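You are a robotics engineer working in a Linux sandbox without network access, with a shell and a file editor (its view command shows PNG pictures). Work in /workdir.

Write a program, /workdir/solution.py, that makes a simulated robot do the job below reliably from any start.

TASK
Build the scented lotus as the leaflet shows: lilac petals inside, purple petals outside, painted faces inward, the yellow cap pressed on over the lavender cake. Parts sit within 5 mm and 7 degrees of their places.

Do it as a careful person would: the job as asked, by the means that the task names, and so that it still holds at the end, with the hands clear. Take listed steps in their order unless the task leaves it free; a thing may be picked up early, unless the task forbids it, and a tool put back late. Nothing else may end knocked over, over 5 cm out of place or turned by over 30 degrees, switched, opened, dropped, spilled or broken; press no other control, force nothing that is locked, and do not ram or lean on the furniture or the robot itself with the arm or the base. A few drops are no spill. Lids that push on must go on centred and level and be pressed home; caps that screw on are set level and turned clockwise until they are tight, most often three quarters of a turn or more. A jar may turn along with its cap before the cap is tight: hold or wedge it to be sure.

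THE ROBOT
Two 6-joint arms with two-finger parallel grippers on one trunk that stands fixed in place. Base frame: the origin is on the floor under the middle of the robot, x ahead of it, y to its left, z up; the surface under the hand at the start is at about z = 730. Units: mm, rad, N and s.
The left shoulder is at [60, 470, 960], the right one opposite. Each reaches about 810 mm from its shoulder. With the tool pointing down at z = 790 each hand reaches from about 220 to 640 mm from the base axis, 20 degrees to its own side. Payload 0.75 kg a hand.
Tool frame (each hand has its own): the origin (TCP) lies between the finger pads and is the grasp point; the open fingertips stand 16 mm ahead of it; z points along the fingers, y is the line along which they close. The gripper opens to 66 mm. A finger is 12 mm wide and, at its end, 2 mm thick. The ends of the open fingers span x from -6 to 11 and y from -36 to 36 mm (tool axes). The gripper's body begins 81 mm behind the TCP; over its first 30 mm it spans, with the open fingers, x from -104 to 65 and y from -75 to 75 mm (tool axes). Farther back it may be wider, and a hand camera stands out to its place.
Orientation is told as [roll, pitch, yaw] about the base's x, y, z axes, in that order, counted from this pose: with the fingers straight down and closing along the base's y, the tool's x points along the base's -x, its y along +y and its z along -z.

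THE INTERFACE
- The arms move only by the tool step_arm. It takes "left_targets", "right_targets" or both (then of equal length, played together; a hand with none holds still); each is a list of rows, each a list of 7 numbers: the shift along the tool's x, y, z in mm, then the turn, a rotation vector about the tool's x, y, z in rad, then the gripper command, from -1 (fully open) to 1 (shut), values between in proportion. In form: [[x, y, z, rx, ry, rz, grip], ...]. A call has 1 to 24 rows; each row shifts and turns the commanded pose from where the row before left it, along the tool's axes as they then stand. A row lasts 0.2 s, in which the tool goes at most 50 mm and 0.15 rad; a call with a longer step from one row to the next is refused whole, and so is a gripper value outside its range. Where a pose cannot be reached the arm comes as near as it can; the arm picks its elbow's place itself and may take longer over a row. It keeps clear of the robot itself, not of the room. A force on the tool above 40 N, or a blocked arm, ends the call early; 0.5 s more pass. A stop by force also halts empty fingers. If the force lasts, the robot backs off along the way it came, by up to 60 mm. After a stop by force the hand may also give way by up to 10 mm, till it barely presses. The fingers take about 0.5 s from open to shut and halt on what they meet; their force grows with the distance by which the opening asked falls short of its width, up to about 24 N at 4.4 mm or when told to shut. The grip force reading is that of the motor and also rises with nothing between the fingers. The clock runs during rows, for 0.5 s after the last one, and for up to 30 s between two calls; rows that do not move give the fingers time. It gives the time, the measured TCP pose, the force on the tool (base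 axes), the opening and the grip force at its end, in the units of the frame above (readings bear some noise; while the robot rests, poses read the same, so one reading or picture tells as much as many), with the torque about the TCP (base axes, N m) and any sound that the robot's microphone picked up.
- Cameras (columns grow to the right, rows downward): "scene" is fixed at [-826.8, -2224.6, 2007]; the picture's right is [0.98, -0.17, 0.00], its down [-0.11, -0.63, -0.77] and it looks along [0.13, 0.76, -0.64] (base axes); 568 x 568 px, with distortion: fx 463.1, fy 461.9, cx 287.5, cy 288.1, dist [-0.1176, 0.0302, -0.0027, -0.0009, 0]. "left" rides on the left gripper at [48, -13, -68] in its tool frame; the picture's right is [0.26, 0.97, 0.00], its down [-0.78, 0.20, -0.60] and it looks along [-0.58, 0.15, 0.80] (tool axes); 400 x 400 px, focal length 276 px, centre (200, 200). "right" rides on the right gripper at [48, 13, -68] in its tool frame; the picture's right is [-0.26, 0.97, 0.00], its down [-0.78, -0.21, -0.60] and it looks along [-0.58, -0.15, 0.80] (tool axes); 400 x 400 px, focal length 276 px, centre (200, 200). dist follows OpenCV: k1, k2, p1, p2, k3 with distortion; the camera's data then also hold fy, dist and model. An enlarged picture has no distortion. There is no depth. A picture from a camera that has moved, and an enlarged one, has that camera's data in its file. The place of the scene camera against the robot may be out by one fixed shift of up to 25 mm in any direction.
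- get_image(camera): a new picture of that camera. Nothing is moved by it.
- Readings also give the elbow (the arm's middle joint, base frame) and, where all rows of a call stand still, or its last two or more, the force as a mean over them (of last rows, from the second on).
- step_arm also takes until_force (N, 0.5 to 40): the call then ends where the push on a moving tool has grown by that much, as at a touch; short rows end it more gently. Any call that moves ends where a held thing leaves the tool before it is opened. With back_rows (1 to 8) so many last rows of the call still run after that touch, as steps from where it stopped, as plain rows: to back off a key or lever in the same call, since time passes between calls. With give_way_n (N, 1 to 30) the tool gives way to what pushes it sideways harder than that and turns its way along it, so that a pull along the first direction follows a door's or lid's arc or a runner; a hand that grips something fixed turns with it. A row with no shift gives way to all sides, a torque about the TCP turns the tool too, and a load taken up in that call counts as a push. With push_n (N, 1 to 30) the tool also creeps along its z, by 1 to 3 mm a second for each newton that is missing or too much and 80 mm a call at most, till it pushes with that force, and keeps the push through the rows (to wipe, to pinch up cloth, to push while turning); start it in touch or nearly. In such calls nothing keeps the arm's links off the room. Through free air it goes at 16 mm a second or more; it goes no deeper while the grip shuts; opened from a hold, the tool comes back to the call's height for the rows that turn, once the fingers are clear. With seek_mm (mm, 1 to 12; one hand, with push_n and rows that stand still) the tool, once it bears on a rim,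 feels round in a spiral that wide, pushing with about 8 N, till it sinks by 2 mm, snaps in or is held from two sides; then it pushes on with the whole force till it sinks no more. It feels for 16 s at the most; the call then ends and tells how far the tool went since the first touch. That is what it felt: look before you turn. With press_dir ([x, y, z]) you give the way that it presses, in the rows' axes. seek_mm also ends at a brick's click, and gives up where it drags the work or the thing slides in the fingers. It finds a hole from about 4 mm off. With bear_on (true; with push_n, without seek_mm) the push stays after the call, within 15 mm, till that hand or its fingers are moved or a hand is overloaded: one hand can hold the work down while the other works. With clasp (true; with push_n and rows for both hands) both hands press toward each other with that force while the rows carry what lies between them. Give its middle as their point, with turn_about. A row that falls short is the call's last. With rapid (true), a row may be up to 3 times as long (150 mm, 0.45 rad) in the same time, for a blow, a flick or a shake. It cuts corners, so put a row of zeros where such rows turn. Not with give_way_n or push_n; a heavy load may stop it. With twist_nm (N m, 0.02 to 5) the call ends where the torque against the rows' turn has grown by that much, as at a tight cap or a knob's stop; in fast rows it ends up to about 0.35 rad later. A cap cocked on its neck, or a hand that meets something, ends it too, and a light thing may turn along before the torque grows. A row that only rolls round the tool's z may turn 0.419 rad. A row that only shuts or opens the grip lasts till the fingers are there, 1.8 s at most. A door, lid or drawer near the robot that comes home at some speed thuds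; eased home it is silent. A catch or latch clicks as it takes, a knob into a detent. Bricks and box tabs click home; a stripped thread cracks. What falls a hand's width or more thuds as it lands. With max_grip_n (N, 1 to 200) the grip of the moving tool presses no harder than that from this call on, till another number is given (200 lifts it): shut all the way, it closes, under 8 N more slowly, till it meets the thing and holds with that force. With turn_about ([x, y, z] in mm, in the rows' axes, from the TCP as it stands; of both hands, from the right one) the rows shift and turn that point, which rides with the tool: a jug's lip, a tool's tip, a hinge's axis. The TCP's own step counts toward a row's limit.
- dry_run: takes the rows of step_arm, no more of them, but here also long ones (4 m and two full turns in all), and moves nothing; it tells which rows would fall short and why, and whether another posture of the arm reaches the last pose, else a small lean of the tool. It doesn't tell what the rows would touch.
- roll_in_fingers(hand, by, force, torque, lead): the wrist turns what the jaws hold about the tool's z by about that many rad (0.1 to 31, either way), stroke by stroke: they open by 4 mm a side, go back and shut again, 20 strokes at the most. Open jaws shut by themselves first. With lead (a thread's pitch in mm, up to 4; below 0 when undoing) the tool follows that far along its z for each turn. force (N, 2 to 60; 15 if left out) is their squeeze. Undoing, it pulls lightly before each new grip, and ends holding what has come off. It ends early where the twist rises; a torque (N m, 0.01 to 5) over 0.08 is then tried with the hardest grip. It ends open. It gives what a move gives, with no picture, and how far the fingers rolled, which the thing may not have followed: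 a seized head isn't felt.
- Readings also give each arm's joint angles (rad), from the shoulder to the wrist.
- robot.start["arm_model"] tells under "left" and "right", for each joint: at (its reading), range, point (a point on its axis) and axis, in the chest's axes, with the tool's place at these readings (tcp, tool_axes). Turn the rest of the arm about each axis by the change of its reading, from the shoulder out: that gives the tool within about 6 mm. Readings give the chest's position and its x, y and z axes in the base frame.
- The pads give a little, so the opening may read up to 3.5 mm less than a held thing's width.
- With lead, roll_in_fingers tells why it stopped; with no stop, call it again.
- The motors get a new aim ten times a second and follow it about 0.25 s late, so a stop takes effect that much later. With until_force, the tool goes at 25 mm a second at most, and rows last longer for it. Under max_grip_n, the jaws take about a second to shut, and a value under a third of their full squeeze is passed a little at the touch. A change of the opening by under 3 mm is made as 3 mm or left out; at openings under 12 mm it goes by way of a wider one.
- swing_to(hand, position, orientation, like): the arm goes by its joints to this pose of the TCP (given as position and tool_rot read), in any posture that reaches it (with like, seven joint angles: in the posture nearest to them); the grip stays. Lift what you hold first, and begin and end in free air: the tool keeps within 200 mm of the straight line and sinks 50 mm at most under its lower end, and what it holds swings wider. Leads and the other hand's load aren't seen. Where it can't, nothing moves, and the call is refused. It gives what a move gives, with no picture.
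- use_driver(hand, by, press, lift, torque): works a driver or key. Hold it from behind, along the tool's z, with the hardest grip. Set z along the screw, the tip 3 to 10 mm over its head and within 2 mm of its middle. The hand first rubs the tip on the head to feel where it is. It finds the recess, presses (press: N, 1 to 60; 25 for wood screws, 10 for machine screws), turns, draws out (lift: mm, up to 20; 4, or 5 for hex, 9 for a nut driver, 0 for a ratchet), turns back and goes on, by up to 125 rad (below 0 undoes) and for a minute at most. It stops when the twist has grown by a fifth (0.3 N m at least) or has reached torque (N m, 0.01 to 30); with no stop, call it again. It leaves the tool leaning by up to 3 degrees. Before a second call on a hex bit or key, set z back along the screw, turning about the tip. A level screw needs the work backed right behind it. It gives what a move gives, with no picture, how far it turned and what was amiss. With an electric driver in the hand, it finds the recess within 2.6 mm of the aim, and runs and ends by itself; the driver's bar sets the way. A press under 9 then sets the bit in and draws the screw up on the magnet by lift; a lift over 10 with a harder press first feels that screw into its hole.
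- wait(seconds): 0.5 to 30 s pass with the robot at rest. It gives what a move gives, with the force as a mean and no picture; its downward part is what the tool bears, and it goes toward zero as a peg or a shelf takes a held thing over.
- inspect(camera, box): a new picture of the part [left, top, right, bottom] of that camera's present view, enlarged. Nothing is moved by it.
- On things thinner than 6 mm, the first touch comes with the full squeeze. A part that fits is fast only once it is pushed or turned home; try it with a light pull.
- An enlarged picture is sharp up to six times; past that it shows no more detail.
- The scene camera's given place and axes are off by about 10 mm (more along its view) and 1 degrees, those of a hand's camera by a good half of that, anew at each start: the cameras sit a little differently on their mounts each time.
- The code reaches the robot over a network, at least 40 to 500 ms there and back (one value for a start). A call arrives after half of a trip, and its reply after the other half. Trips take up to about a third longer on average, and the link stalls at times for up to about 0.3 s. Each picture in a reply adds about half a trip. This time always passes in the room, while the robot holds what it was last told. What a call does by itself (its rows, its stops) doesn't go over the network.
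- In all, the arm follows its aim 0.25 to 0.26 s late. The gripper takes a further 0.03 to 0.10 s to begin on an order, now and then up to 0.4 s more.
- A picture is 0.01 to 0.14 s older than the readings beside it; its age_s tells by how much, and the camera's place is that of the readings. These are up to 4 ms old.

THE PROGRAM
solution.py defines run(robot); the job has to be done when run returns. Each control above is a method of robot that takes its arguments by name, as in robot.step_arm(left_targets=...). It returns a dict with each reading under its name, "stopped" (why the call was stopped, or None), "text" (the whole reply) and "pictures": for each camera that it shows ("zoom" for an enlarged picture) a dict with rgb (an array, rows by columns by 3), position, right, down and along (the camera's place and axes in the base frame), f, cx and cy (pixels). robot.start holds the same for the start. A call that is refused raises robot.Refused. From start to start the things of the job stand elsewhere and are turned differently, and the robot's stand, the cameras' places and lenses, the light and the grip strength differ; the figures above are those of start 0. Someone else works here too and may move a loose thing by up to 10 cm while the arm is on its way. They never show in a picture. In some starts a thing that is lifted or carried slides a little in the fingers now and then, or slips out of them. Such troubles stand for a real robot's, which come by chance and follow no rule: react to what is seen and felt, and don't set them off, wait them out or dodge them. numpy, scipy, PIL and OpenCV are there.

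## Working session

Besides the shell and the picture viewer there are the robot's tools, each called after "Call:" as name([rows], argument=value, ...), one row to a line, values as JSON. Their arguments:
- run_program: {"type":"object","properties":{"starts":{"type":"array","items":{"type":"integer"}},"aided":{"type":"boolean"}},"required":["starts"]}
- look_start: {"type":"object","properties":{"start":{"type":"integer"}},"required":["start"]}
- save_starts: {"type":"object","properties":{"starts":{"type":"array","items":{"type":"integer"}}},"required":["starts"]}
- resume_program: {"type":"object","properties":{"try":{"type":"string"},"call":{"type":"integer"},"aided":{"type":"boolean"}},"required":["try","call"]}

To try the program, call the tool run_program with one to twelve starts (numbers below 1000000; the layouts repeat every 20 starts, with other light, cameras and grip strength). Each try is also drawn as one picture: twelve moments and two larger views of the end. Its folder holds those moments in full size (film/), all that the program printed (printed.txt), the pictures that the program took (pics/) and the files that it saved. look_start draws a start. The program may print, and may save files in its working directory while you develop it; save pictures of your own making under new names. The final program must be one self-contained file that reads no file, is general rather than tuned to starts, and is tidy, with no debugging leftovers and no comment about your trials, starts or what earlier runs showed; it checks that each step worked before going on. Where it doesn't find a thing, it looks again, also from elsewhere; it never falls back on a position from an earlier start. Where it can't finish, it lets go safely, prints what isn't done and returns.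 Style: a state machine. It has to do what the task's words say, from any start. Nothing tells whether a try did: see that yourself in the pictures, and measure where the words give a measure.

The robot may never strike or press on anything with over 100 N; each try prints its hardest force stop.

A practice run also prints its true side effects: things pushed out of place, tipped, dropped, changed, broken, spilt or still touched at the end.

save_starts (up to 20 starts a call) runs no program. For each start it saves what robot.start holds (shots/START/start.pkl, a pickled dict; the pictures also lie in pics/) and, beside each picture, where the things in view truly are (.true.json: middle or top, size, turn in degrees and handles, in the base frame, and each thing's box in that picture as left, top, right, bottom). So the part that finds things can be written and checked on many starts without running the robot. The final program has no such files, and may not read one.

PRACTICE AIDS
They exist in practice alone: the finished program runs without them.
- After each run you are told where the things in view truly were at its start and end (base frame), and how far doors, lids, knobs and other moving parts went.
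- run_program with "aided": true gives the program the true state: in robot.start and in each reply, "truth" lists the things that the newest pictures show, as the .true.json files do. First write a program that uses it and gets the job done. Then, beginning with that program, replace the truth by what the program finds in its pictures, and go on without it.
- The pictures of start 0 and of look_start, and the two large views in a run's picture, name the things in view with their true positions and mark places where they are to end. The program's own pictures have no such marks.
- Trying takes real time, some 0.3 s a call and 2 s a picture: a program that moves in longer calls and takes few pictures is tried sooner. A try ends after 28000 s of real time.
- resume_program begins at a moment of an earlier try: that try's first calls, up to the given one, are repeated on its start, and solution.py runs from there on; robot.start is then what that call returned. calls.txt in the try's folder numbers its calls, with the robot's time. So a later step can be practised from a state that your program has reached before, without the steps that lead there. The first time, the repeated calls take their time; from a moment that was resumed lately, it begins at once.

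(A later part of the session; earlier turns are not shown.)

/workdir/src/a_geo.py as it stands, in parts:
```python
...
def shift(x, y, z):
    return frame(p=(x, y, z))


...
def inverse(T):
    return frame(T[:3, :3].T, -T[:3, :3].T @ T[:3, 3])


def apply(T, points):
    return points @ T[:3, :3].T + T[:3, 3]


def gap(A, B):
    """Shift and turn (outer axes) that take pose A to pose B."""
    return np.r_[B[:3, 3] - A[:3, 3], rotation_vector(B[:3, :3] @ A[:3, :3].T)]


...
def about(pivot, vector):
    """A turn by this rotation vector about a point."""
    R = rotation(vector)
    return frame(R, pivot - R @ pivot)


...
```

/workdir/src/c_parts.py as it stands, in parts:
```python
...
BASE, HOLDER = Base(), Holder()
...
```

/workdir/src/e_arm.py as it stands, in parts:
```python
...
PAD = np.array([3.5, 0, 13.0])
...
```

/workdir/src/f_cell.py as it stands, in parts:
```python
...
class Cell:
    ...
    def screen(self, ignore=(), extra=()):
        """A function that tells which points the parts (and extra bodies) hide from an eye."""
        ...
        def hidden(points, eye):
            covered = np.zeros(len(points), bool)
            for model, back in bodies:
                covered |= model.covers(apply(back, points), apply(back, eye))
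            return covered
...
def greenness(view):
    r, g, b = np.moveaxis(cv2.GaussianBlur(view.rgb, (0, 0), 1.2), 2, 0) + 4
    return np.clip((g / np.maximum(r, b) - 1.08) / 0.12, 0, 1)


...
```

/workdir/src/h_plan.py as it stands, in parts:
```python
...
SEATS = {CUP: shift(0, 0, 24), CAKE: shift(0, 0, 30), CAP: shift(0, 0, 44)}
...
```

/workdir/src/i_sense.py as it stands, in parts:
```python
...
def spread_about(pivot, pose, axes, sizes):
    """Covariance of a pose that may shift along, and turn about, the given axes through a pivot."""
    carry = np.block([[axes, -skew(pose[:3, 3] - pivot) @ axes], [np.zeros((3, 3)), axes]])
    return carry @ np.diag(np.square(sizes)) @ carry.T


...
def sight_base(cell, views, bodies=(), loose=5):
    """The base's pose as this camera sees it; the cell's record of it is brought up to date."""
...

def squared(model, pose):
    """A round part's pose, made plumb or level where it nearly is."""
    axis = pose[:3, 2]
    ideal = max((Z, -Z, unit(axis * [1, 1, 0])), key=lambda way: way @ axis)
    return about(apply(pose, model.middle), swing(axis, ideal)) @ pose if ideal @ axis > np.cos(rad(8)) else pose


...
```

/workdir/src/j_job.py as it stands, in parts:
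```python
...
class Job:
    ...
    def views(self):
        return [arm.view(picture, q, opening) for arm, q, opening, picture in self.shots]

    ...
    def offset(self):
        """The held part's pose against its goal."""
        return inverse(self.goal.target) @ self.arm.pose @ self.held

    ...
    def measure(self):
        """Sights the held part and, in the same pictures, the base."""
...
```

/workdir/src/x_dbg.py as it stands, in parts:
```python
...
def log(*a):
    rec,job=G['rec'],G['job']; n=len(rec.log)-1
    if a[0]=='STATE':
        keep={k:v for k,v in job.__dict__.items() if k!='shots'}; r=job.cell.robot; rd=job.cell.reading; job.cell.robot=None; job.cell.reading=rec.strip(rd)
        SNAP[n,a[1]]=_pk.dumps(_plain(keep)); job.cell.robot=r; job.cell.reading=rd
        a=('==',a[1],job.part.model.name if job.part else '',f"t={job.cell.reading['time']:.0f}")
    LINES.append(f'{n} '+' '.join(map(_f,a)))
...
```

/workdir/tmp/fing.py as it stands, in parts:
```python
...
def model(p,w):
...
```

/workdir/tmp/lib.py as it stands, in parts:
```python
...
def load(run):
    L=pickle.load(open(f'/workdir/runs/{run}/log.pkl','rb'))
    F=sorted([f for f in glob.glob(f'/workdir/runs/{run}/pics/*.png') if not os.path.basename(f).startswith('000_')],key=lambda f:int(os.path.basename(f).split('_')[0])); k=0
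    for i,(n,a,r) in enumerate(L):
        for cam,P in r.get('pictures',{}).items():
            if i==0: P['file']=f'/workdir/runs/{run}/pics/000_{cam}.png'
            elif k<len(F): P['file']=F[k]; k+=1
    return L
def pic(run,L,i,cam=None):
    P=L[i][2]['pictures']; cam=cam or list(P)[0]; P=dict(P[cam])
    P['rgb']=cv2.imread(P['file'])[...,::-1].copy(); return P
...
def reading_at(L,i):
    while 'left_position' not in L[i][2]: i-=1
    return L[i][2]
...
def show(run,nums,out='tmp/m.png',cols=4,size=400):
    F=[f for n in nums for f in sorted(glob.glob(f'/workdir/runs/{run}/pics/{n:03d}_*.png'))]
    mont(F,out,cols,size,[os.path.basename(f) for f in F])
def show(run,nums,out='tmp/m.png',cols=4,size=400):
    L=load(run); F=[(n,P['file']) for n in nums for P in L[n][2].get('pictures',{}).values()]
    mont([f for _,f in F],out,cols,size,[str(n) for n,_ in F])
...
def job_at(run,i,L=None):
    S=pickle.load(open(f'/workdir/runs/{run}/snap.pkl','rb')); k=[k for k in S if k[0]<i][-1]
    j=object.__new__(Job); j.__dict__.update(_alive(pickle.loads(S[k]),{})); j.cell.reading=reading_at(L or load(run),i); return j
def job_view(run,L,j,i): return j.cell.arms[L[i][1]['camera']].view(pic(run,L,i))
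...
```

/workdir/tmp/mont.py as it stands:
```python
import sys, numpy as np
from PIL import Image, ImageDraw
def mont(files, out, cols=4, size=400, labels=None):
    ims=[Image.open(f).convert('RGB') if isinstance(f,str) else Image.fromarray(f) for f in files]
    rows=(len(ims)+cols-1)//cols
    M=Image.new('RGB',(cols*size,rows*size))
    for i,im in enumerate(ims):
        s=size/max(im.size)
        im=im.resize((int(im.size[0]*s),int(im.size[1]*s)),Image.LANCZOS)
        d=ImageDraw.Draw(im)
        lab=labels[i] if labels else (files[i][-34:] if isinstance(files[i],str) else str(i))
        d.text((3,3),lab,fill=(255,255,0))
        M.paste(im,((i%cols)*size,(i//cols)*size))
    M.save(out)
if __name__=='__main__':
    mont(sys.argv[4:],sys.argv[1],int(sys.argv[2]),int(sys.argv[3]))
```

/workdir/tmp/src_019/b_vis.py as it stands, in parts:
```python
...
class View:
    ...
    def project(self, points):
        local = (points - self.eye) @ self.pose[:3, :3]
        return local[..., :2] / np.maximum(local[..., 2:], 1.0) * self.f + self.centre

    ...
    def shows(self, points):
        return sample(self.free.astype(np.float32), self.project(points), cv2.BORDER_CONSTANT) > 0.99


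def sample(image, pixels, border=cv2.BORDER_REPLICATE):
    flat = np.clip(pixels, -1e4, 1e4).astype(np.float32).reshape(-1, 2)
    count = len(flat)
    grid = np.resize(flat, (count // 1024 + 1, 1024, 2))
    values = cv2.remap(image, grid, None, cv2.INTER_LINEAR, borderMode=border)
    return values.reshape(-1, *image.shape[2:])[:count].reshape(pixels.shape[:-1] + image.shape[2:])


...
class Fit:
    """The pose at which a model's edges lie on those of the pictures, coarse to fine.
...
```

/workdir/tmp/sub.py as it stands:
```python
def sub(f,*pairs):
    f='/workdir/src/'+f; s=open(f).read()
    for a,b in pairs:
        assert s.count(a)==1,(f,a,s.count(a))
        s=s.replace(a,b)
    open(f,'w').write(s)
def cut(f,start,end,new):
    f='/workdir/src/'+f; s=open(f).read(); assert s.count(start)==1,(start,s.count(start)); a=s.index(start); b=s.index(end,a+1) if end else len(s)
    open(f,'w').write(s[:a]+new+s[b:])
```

View /workdir/tmp/m.png

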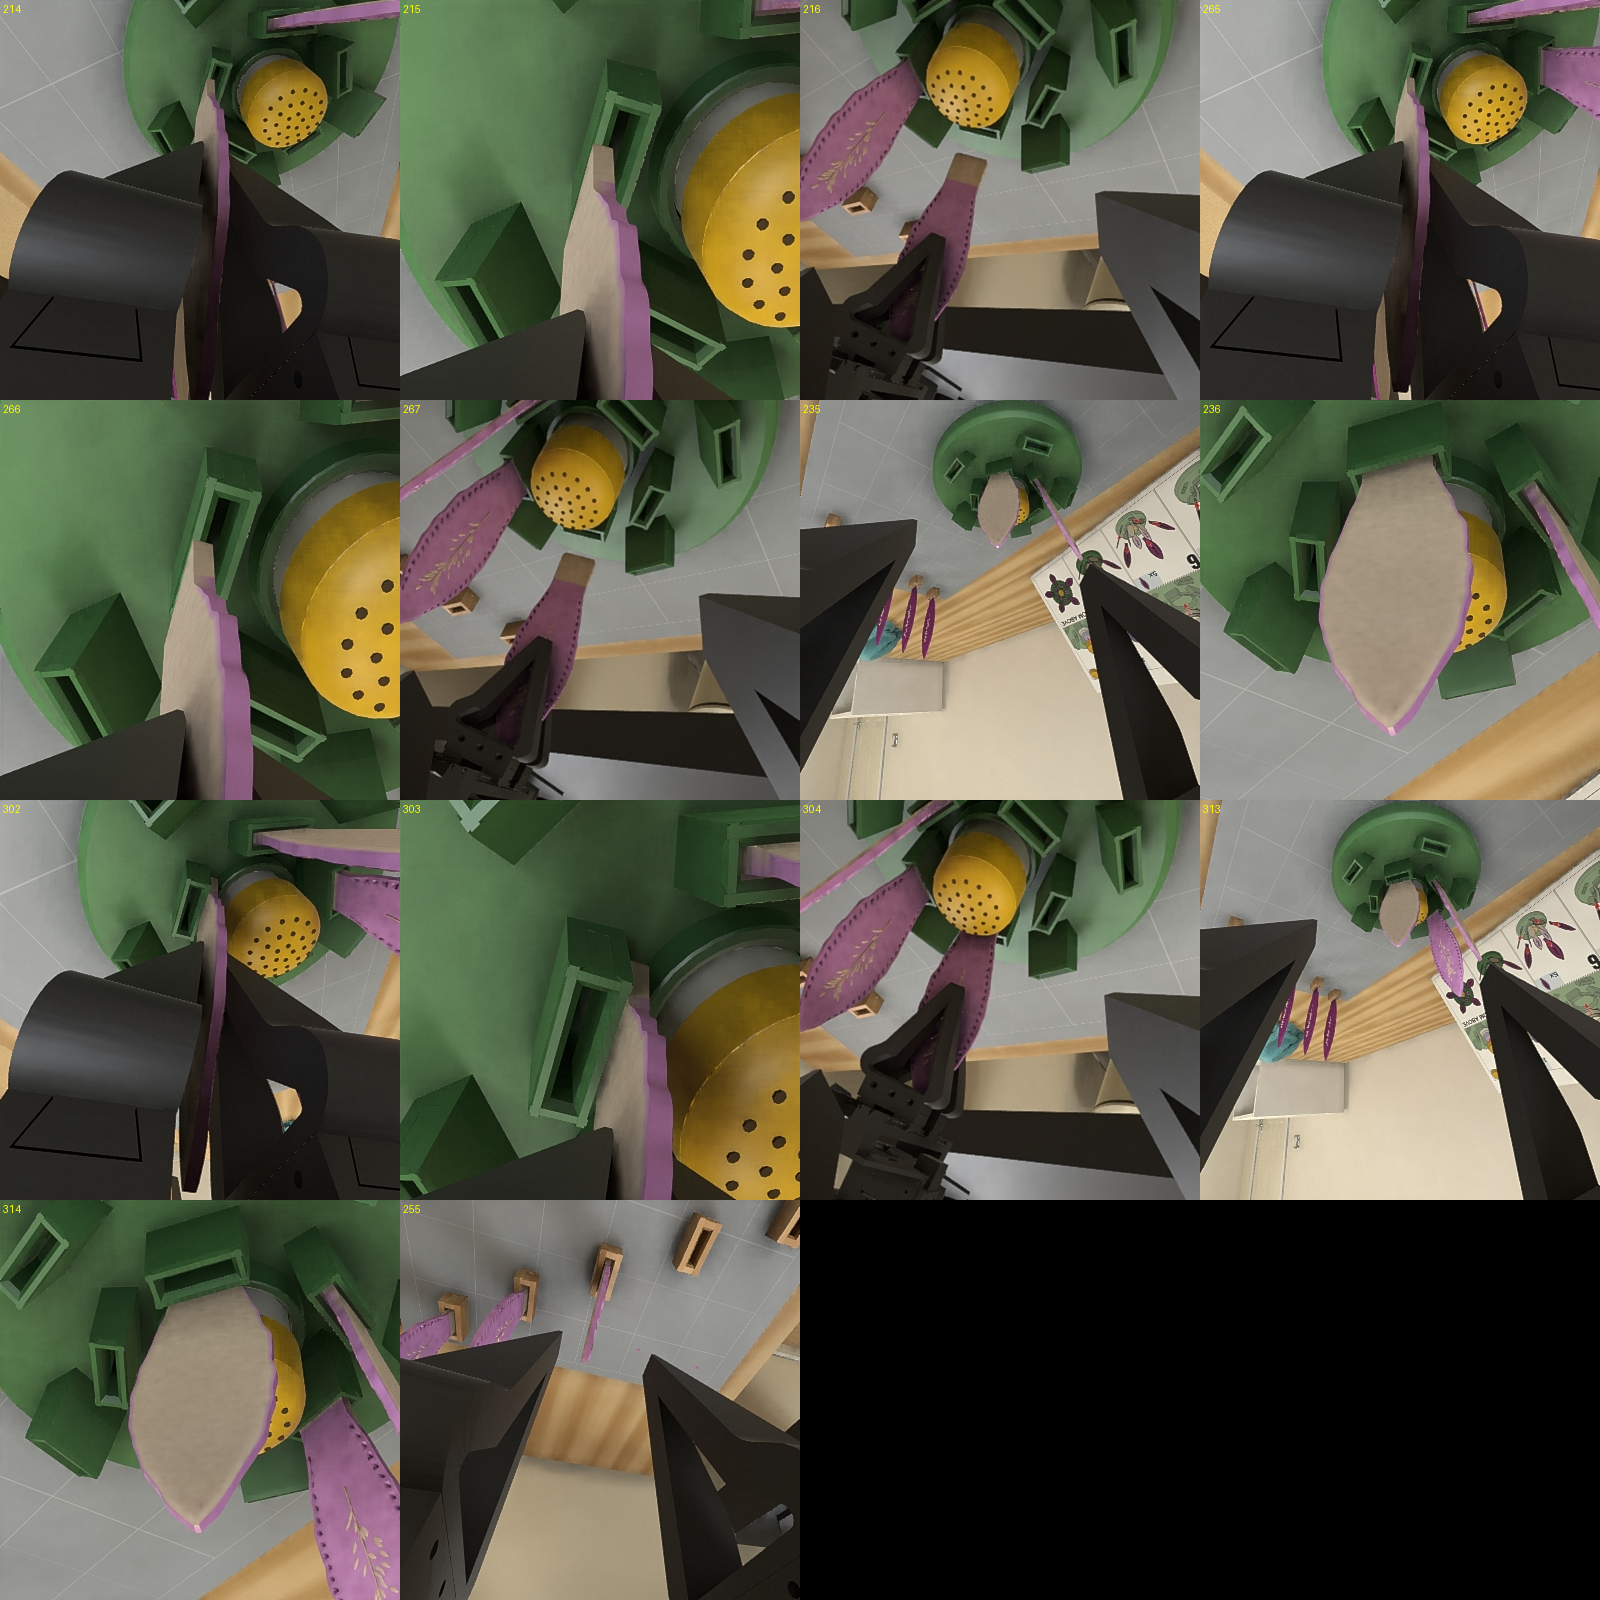

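```bash
cd /workdir && cat > tmp/replay.py <<'E'
exec(open('/workdir/tmp/lib.py').read())
class Replay:
    class Refused(Exception): pass
    def __init__(s,run,L,i): s.run,s.L,s.i=run,L,i
    def nxt(s,name):
        while s.L[s.i][0] not in('get_image','inspect'): s.i+=1
        assert s.L[s.i][0]==name,(s.i,name,s.L[s.i][0])
        k=list(s.L[s.i][2]['pictures'])[0]; P=pic(s.run,s.L,s.i); s.i+=1
        return {'pictures':{k:P}}
    def get_image(s,camera): return s.nxt('get_image')
    def inspect(s,camera,box): return s.nxt('inspect')
def measures(run,L):
    return [i for i in range(len(L)-2) if [L[i+k][0] for k in range(3)]==['get_image','inspect','inspect'] and L[i+2][1]['camera']!=L[i][1]['camera']]
def job_replay(run,L,i):
    j=job_at(run,i,L); j.cell.robot=Replay(run,L,i); return j
def state_at(run,i):
    S=pickle.load(open(f'/workdir/runs/{run}/snap.pkl','rb')); return [k for k in S if k[0]<i][-1][1]
E
cat > tmp/h1.py <<'E'
exec(open('/workdir/tmp/replay.py').read())
import time
def sight_held(arm, views, model, held, hidden, edge_on=()):
    tool=arm.pose
    def refine(pictures, guess, scales, sizes):
        return Fit(pictures, model, guess, spread_about(apply(tool, PAD), guess, tool[:3, :3], sizes), scales, hidden, 4)
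    plane=[4,0.05,4,0.001,0.06,0.001]; full=[3,0.6,3,0.02,0.05,0.02]
    def attempt(across, along, twist):
        guess = tool @ shift(across, 0, along) @ about(PAD, twist * Y) @ held
        return refine(views,guess,[3,2,1.5,1,0.7],plane)
    best=attempt(0,0,0); m0=best.match
    move = gap(held, inverse(tool) @ best.pose)
    if best.match < 0.7 or np.linalg.norm(move[:3]) > 5 or np.linalg.norm(move[3:]) > 0.06:
        best=max((attempt(*s) for s in product((0, -8, 8), (0, 10, -10, 20), (0, -0.15, 0.15, -0.35, 0.35))),key=evidence)
    final=refine([*views,*edge_on],best.pose,[1.5,1,0.7,0.5,0.3],full)
    each=[refine([v],final.pose,[0.5],[1e-3]*3+[1e-5]*3) for v in (*views,*edge_on)]
    S=np.array([1,1,1,57,57,57])
    print(f'{m0:.2f} {best.match:.2f} {best.count}',gap(held,inverse(tool)@best.pose)*S,f'{final.match:.2f}',gap(held,inverse(tool)@final.pose)*S,' '.join(f'{e.match:.2f}' for e in each),end=' ')
    return inverse(tool)@final.pose
np.set_printoptions(precision=1)
for run in sys.argv[1:]:
    L=load(run)
    for i in measures(run,L):
        j=job_replay(run,L,i); st=state_at(run,i); print(run[-3:],i,st[:2],j.part.model.name[:1],end=' ')
        j.held=inverse(j.grasp.grip); j.held[1,3]=0
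        try: j.measure(); print(j.offset()[:3,3])
        except Setback as e: print(e)
E
(python3 tmp/h1.py 024_start130 > tmp/o1.txt 2>&1 &  python3 tmp/h1.py 024_start123 > tmp/o2.txt 2>&1; wait); cat tmp/o1.txt tmp/o2.txt
```

```text
130 161 al l 0.81 0.81 143 [-1.7 -0.  -2.5  0.   0.2  0. ] 0.72 [-1.8 -0.2 -2.5  0.6  0.1  0.1] 0.77 0.74 0.79 [ 5.6  4.3 37. ]
130 171 pr l 0.83 0.83 62 [-1.3 -0.  -1.8  0.   0.3  0. ] 0.71 [-1.4 -0.6 -2.1  0.8  0.2  1.2] 0.80 0.76 0.77 [ 0.   0.2 -0.1]
130 214 al l 0.81 0.81 144 [-1.7 -0.  -1.3  0.  -0.1  0. ] 0.71 [-1.8 -0.2 -1.3  0.6 -0.2  0. ] 0.76 0.74 0.78 [ 5.1  1.4 35.4]
130 224 pr l 0.83 0.83 61 [-1.8 -0.  -0.5  0.  -0.3  0. ] 0.71 [-2.1  0.1 -1.2  0.5 -0.4  1.2] 0.78 0.73 0.78 [-1.6  0.2  0.4]
130 265 al l 0.81 0.81 147 [-1.5 -0.   0.7  0.  -0.3  0. ] 0.71 [-1.6 -0.3  0.8  0.7 -0.3  0.1] 0.76 0.74 0.77 [ 4.6  3.5 33.7]
130 269 al l 0.80 0.80 148 [-1.3 -0.   0.4  0.  -0.3  0. ] 0.68 [-1.5 -0.1  0.4  0.5 -0.4  0.3] 0.74 0.73 0.78 [-8.   2.7 41.2]
130 276 al l 0.80 0.80 148 [-1.5 -0.   0.4  0.  -0.4  0. ] 0.70 [-1.6 -0.2  0.6  0.4 -0.8  0. ] 0.72 0.77 0.80 [-5.8  3.8 39.7]
130 285 al l 0.79 0.79 148 [-1.3 -0.   0.2  0.  -0.1  0. ] 0.66 [-1.4 -0.4  0.3  0.6 -0.3  0.1] 0.71 0.71 0.75 [-7.7  0.7 39.7]
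130 292 al l 0.80 0.80 148 [-1.2 -0.   0.1  0.   0.1  0. ] 0.70 [-1.2 -0.3  0.3  0.6 -0.   0.1] 0.75 0.74 0.79 [-3.1  0.4 38.2]
130 302 pr l 0.82 0.82 60 [-0.3 -0.   1.5  0.   0.5  0. ] 0.63 [-1.4  1.5  1.1 -1.1 -0.3  0.6] 0.77 0.67 0.70 [-10.   -0.8  -0.8]
130 343 al l 0.83 0.83 138 [ 1.2 -0.  -1.5  0.   0.6  0. ] 0.71 [ 1.  -0.2 -1.4  0.5  0.4  0.1] 0.80 0.72 0.76 [ 5.2 -1.3 35.8]
130 351 pr l 0.84 0.84 61 [ 1.3 -0.  -1.1  0.   0.7  0. ] 0.69 [ 1.6 -0.9 -0.6  1.   0.8  0.8] 0.81 0.74 0.78 [-0.2 -0.3 -0.1]
130 392 al l 0.84 0.84 137 [ 0.9 -0.  -2.8  0.   0.4  0. ] 0.73 [ 0.8 -0.2 -2.7  0.4  0.2  0.2] 0.81 0.73 0.77 [ 7.6 -0.4 36.9]
130 400 pr l 0.84 0.84 59 [ 1.2 -0.  -2.2  0.   0.6 -0. ] 0.69 [ 1.1 -0.2 -2.5  0.5  0.5  1.1] 0.82 0.73 0.76 [-0.8  0.1  0.5]
130 427 al p 0.71 0.71 166 [ 1.2  0.  -2.1  0.  -0.2  0. ] 0.66 [ 1.1  0.2 -2.3 -0.3 -0.1  0.8] 0.64 0.73 0.73 [-0.3  4.1 37.9]
130 435 pr p 0.73 0.73 95 [-0.6  0.  -2.9 -0.  -1.   0. ] 0.65 [-0.7 -0.  -3.6 -0.1 -1.2  0.8] 0.66 0.75 0.73 [ 0.5 -0.6  2.2]
130 440 al p 0.71 0.71 165 [ 0.8  0.  -2.1 -0.  -0.1 -0. ] 0.62 [ 0.3 -0.3 -2.7  0.  -0.6  0.8] 0.62 0.67 0.69 [ 4.3  4.5 35.4]
130 444 al p 0.70 0.70 165 [ 0.3 -0.  -2.8 -0.  -0.3 -0. ] 0.64 [ 0.3  0.2 -2.8 -0.3 -0.6  0.9] 0.63 0.72 0.73 [ 1.8 -0.7 35. ]
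130 453 al p 0.74 0.74 165 [-1.6  0.  -2.5 -0.  -1.9  0. ] 0.67 [-1.5  0.4 -2.5 -0.2 -1.8  0.7] 0.68 0.70 0.74 [ 0.8 -2.8 37.1]
130 462 pr p 0.73 0.73 102 [-4.4  0.  -3.3 -0.  -3.2  0. ] 0.65 [-3.6  0.9 -3.3 -0.7 -2.7  1. ] 0.64 0.76 0.75 [ 0.4 -0.1  2. ]
130 504 al p 0.68 0.68 166 [ 0.3 -0.  -1.4  0.  -0.7  0. ] 0.64 [ 0.6  0.2 -1.2 -0.1 -0.2  0.8] 0.59 0.73 0.74 [-4.3  3.5 37.6]
130 513 pr p 0.72 0.72 98 [-1.3  0.  -0.9 -0.  -1.1  0. ] 0.64 [-0.   1.3 -1.4 -0.8 -0.3  1. ] 0.65 0.75 0.73 [ 0.1 -0.   1.4]
130 556 al p 0.79 0.79 157 [ 2.4  0.  -2.7 -0.  -0.4 -0. ] 0.71 [ 2.4  0.2 -2.7 -0.  -0.4  0.6] 0.76 0.71 0.73 [ 1.5  3.3 38.7]
130 564 pr p 0.85 0.85 65 [ 2.6 -0.  -1.5  0.  -0.5 -0. ] 0.69 [ 2.9  0.6 -1.6 -0.2 -0.3  0.8] 0.83 0.71 0.65 [ 0.6  1.  -0. ]
130 608 al p 0.79 0.79 124 [ 2.6  0.  -1.6 -0.  -0.6  0. ] 0.72 [ 2.4  0.2 -1.6 -0.1 -0.7  0.7] 0.77 0.73 0.73 [ 0.7  0.9 35.9]
130 616 pr p 0.82 0.82 58 [ 2.1  0.  -2.7 -0.  -0.8  0. ] 0.68 [ 1.2  1.8 -3.1 -1.1 -1.3  0.8] 0.82 0.72 0.66 [ 0.1 -0.3  2.2]
130 661 al p 0.78 0.78 157 [ 2.9  0.  -1.4 -0.  -0.1 -0. ] 0.69 [ 2.9  0.3 -1.4 -0.4 -0.   0.6] 0.77 0.68 0.72 [-5.   3.2 41.3]
130 669 pr p 0.84 0.84 63 [ 3.1 -0.  -0.3  0.  -0.2  0. ] 0.71 [ 2.6 -0.7 -0.4  0.4 -0.5 -0.1] 0.83 0.71 0.70 [-0.3  0.1  0.3]
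123 164 al l 0.80 0.80 146 [ 0.4 -0.  -0.7  0.   0.2  0. ] 0.69 [ 0.4 -0.2 -0.6  0.5  0.3  0.1] 0.76 0.72 0.75 [ 3.9 -0.7 33.7]
123 172 pr l 0.83 0.83 64 [ 0.4 -0.  -0.4  0.   0.1  0. ] 0.68 [ 0.8 -0.9 -0.1  0.8  0.4  0.8] 0.80 0.73 0.76 [-0.4  0.1 -0.2]
123 214 al l 0.81 0.81 143 [-0.1  0.  -0.9 -0.  -0.3  0. ] 0.75 [-0.1  0.2 -0.9 -0.6 -0.4 -0.4] 0.77 0.75 0.80 [ 3.6 -2.6 34.7]
123 224 pr l 0.84 0.84 61 [ 0.2  0.  -0.4 -0.  -0.1 -0. ] 0.70 [ 0.1  1.1 -0.7 -1.5 -0.3 -0.4] 0.81 0.69 0.77 [-0.  -0.4  0.4]
123 267 al l 0.81 0.81 144 [-1.1  0.   0.2 -0.  -0.3  0. ] 0.73 [-1.2  0.2  0.2 -0.7 -0.4 -0.5] 0.77 0.72 0.79 [ 2.7 -5.4 31.8]
123 276 al l 0.81 0.81 145 [-1.2  0.  -0.2 -0.  -0.5  0. ] 0.76 [-1.3  0.2 -0.2 -0.8 -0.6 -0.5] 0.78 0.77 0.80 [ 1.6  1.1 36.6]
123 285 pr l 0.83 0.83 63 [-1.3  0.   0.6  0.  -0.4 -0. ] 0.70 [-1.5  0.9  0.4 -1.3 -0.6 -0.6] 0.80 0.68 0.75 [-0.1 -0.5  0.3]
123 327 al l 0.83 0.83 139 [ 0.5 -0.  -0.5  0.   0.5  0. ] 0.71 [ 0.5 -0.2 -0.3  0.4  0.5  0.1] 0.80 0.73 0.75 [ 4.7 -0.7 33. ]
123 337 pr l 0.84 0.84 65 [ 0.8 -0.  -0.5 -0.   0.7 -0. ] 0.65 [ 1.  -0.8 -0.1  0.9  0.8  0.5] 0.80 0.71 0.72 [-0.  -0.5  0.4]
123 378 al l 0.82 0.82 140 [ 4.1 -0.   2.   0.   0.4 -0. ] 0.71 [ 4.  -0.3  2.3  0.4  0.2  0.2] 0.78 0.73 0.77 [ 3.9 -1.6 30.8]
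123 382 al l 0.81 0.81 142 [ 3.9 -0.   1.9  0.   0.4  0. ] 0.70 [ 3.9 -0.2  2.2  0.4  0.3  0. ] 0.77 0.74 0.77 [-5.1  2.9 41.1]
123 391 al l 0.81 0.81 143 [ 2.9 -0.   6.5  0.  -1.   0. ] 0.70 [ 3.  -0.2  6.8  0.3 -0.9  0.1] 0.77 0.73 0.77 [-5.2  4.1 35.7]
123 400 al l 0.80 0.80 145 [ 3.1 -0.   6.6  0.  -0.7 -0. ] 0.66 [ 3.1 -0.3  6.9  0.4 -0.7 -0. ] 0.74 0.69 0.74 [-6.1  1.  41.1]
123 408 al l 0.79 0.79 145 [ 3.2 -0.   6.5  0.  -0.5 -0. ] 0.67 [ 3.3 -0.5  6.7  0.7 -0.3 -0.1] 0.75 0.70 0.73 [-3.9  1.1 40. ]
123 422 al l 0.53 0.61 148 [ 1.5 -0.  13.4  0.  -2.2 -0. ] 0.61 [ 1.4 -0.2 13.5  0.4 -3.  -0.3] 0.51 0.71 0.77 [-4.2  1.6 33.5]
123 426 al l 0.57 0.67 152 [ 1.3 -0.  13.3  0.  -2.9 -0. ] 0.64 [ 1.3 -0.2 13.3  0.1 -3.5 -0.3] 0.55 0.73 0.79 [-9.2  7.1 44.3]
123 435 pr l 0.58 0.69 102 [ 1.4 -0.  14.2  0.  -2.7 -0. ] 0.64 [ 1.  -0.  13.8  0.  -3.7 -0.1] 0.56 0.71 0.75 [-11.8   4.4   0.5]
```

```bash
cd /workdir && python3 - <<'E'
exec(open('tmp/sub.py').read())
cut('src/i_sense.py','def sight_held(','def squared(','''def sight_held(arm, views, model, held, hidden, edge_on=()):
    """The pose of the held part in the tool frame, or None if it does not show.

    The fingers keep a petal in their plane, so only edge-on views may tell how it stands out of it."""
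    tool, flat = arm.pose, isinstance(model, Petal)
    sizes = [3, 0.6, 3, 0.02, 0.05, 0.02] if flat else [2, 0.4, 2.5, 0.02, 0.05, 0.02]

    def refine(pictures, guess, scales, sizes):
        return Fit(pictures, model, guess, spread_about(apply(tool, PAD), guess, tool[:3, :3], sizes), scales, hidden, 4)

    def attempt(across, along, twist):
        guess, loose = tool @ shift(across, 0, along) @ about(PAD, twist * Y) @ held, [4, 0.05, 4, 0.001, 0.06, 0.001] if edge_on else sizes
        return refine(views, refine(views[:1], guess, [3, 2, 1.5, 1, 0.7], loose).pose, [1, 0.7, 0.5], loose)

    best = attempt(0, 0, 0)
    move = gap(held, inverse(tool) @ best.pose)
    log("held", best.match, best.count, move * [1, 1, 1, 57, 57, 57])
    if best.match < 0.7 or np.linalg.norm(move[:3]) > 5 or np.linalg.norm(move[3:]) > 0.06:
        slips = product((0, -8, 8), (0, 10, -10, 20), (0, -0.15, 0.15, -0.35, 0.35)) if flat else \\
            product((0, -5, 5), (0, 6), (0, -0.2, 0.2, -0.4, 0.4, -0.65, 0.65))
        best = max((attempt(*slip) for slip in slips), key=evidence)
        log("held again", best.match, best.count, gap(held, inverse(tool) @ best.pose) * [1, 1, 1, 57, 57, 57])
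    final = refine([*views, *edge_on], best.pose, [1.5, 1, 0.7, 0.5, 0.3][0 if edge_on else 2:], sizes)
    log("held final", final.match, final.count, gap(inverse(tool) @ best.pose, inverse(tool) @ final.pose) * [1, 1, 1, 57, 57, 57])
    return inverse(tool) @ final.pose if best.match > 0.4 else None


''')
E
cat > tmp/h2.py <<'E'
exec(open('/workdir/tmp/replay.py').read())
np.set_printoptions(precision=1)
for run in sys.argv[1:]:
    L=load(run); S=pickle.load(open(f'/workdir/runs/{run}/snap.pkl','rb')); K=list(S)
    for (a,st),(b,_) in zip(K,K[1:]):
        if st!='check': continue
        j=job_at(run,a+1,L)
        if j.part.model in SEATS: continue
        j.cell.reading=reading_at(L,b); vs=[job_view(run,L,j,i) for i in (b-1,b)]
        cell,part=j.cell,j.part
        base=sight_base(cell,vs); seat=base@part.seat; hidden=cell.screen([part],[(BASE,base)])
        side=np.sign(apply(inverse(seat),vs[1].eye)[0])
        P=apply(seat,np.array([[2*side,y,z] for y in(-6,-3,0,3,6) for z in (21,23,25)]))
        ok=vs[1].shows(P)&~hidden(P,vs[1].eye)
        g=sample(greenness(vs[1]),vs[1].project(P))
        out=[]
        for x,z in((0,0),(-9,-6),(9,-6)):
            guess=seat@shift(x,0,z)
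            spread = spread_about(apply(guess, 10 * Z), guess, seat[:3, :3], [0.7, 0.7, 3, 0.05, 0.05, 0.03])
            f=Fit(vs[:1],part.model,guess,spread,[3,2,1.5,1],hidden,3); f=Fit(vs,part.model,f.pose,spread,[1,.7,.5],hidden,3)
            out.append(f'{f.match:.2f}/{f.count}')
        print(run[-3:],b,part.model.name[:1],int(side),ok.sum(),f'{g[ok].mean():.2f}',*out)
E
(python3 tmp/h2.py 024_start130 024_start122 > tmp/o1.txt 2>&1 &  python3 tmp/h2.py 024_start126 024_start134 > tmp/o2.txt 2>&1; wait); paste tmp/o1.txt tmp/o2.txt
```

```text
130 183 l 1 15 0.00 0.78/218 0.73/206 0.48/360	126 207 l 1 15 1.00 0.69/214 0.79/212 0.52/300
130 236 l 1 15 0.00 0.79/220 0.76/202 0.49/339	126 211 l 1 15 1.00 0.70/212 0.79/210 0.35/296
130 314 l 1 15 1.00 0.70/212 0.78/212 0.49/356	126 320 l 1 15 1.00 0.73/234 0.74/208 0.49/299
130 363 l 1 15 0.00 0.80/220 0.76/196 0.51/348	126 371 l 1 15 0.00 0.80/212 0.74/202 0.63/318
130 412 l 1 15 0.00 0.80/220 0.75/202 0.47/356	126 451 l 1 15 1.00 0.65/212 0.78/200 0.45/339
130 474 p -1 15 0.00 0.74/270 0.59/332 0.75/252	126 500 l 1 15 0.00 0.79/212 0.71/202 0.51/342
130 525 p -1 15 0.00 0.73/280 0.58/332 0.75/252	126 550 l 1 15 0.00 0.78/212 0.69/202 0.49/334
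130 577 p -1 15 0.00 0.74/268 0.60/334 0.75/252	126 587 p -1 15 0.00 0.71/282 0.33/398 0.70/262
130 629 p -1 15 0.00 0.74/268 0.52/326 0.75/252	126 642 p -1 15 0.00 0.70/282 0.30/400 0.69/264
130 682 p -1 15 0.00 0.73/274 0.59/336 0.74/254	126 696 p -1 15 0.00 0.70/282 0.30/400 0.69/264
122 202 l 1 15 0.00 0.80/222 0.70/206 0.57/326	126 749 p -1 15 0.00 0.71/282 0.35/408 0.70/264
122 262 l 1 15 1.00 0.69/208 0.80/206 0.54/299	126 824 p -1 15 0.00 0.69/282 0.34/388 0.68/264
122 321 l 1 15 1.00 0.72/216 0.78/210 0.54/301	134 275 l 1 15 0.00 0.72/214 0.61/206 0.44/356
122 325 l 1 15 1.00 0.74/210 0.80/206 0.54/318	134 336 l 1 15 1.00 0.66/208 0.77/206 0.49/315
122 376 l 1 15 0.00 0.80/210 0.72/202 0.63/318	134 385 l 1 15 0.00 0.77/220 0.61/206 0.48/360
122 425 l 1 15 0.00 0.80/208 0.73/202 0.51/338	134 436 l 1 15 0.00 0.78/216 0.64/206 0.50/356
122 462 p -1 15 0.00 0.68/282 0.36/370 0.56/264	134 486 l 1 15 0.00 0.78/212 0.65/202 0.53/312
122 525 p -1 15 0.00 0.67/276 0.32/380 0.57/264	134 521 p -1 15 0.00 0.69/282 0.29/384 0.68/260
122 579 p -1 15 0.00 0.69/284 0.36/376 0.59/260	134 572 p -1 15 0.00 0.68/282 0.28/394 0.68/260
122 631 p -1 15 0.00 0.67/276 0.35/384 0.55/264	134 626 p -1 15 0.00 0.68/282 0.29/388 0.68/260
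122 703 p -1 15 0.00 0.68/278 0.35/388 0.62/258	134 680 p -1 15 0.00 0.69/282 0.28/385 0.68/260Traceback (most recent call last):
  File "<stdin>", line 2, in <module>
  File "<string>", line 8, in cut
FileNotFoundError: [Errno 2] No such file or directory: '/workdir/src/src/i_sense.py'
```

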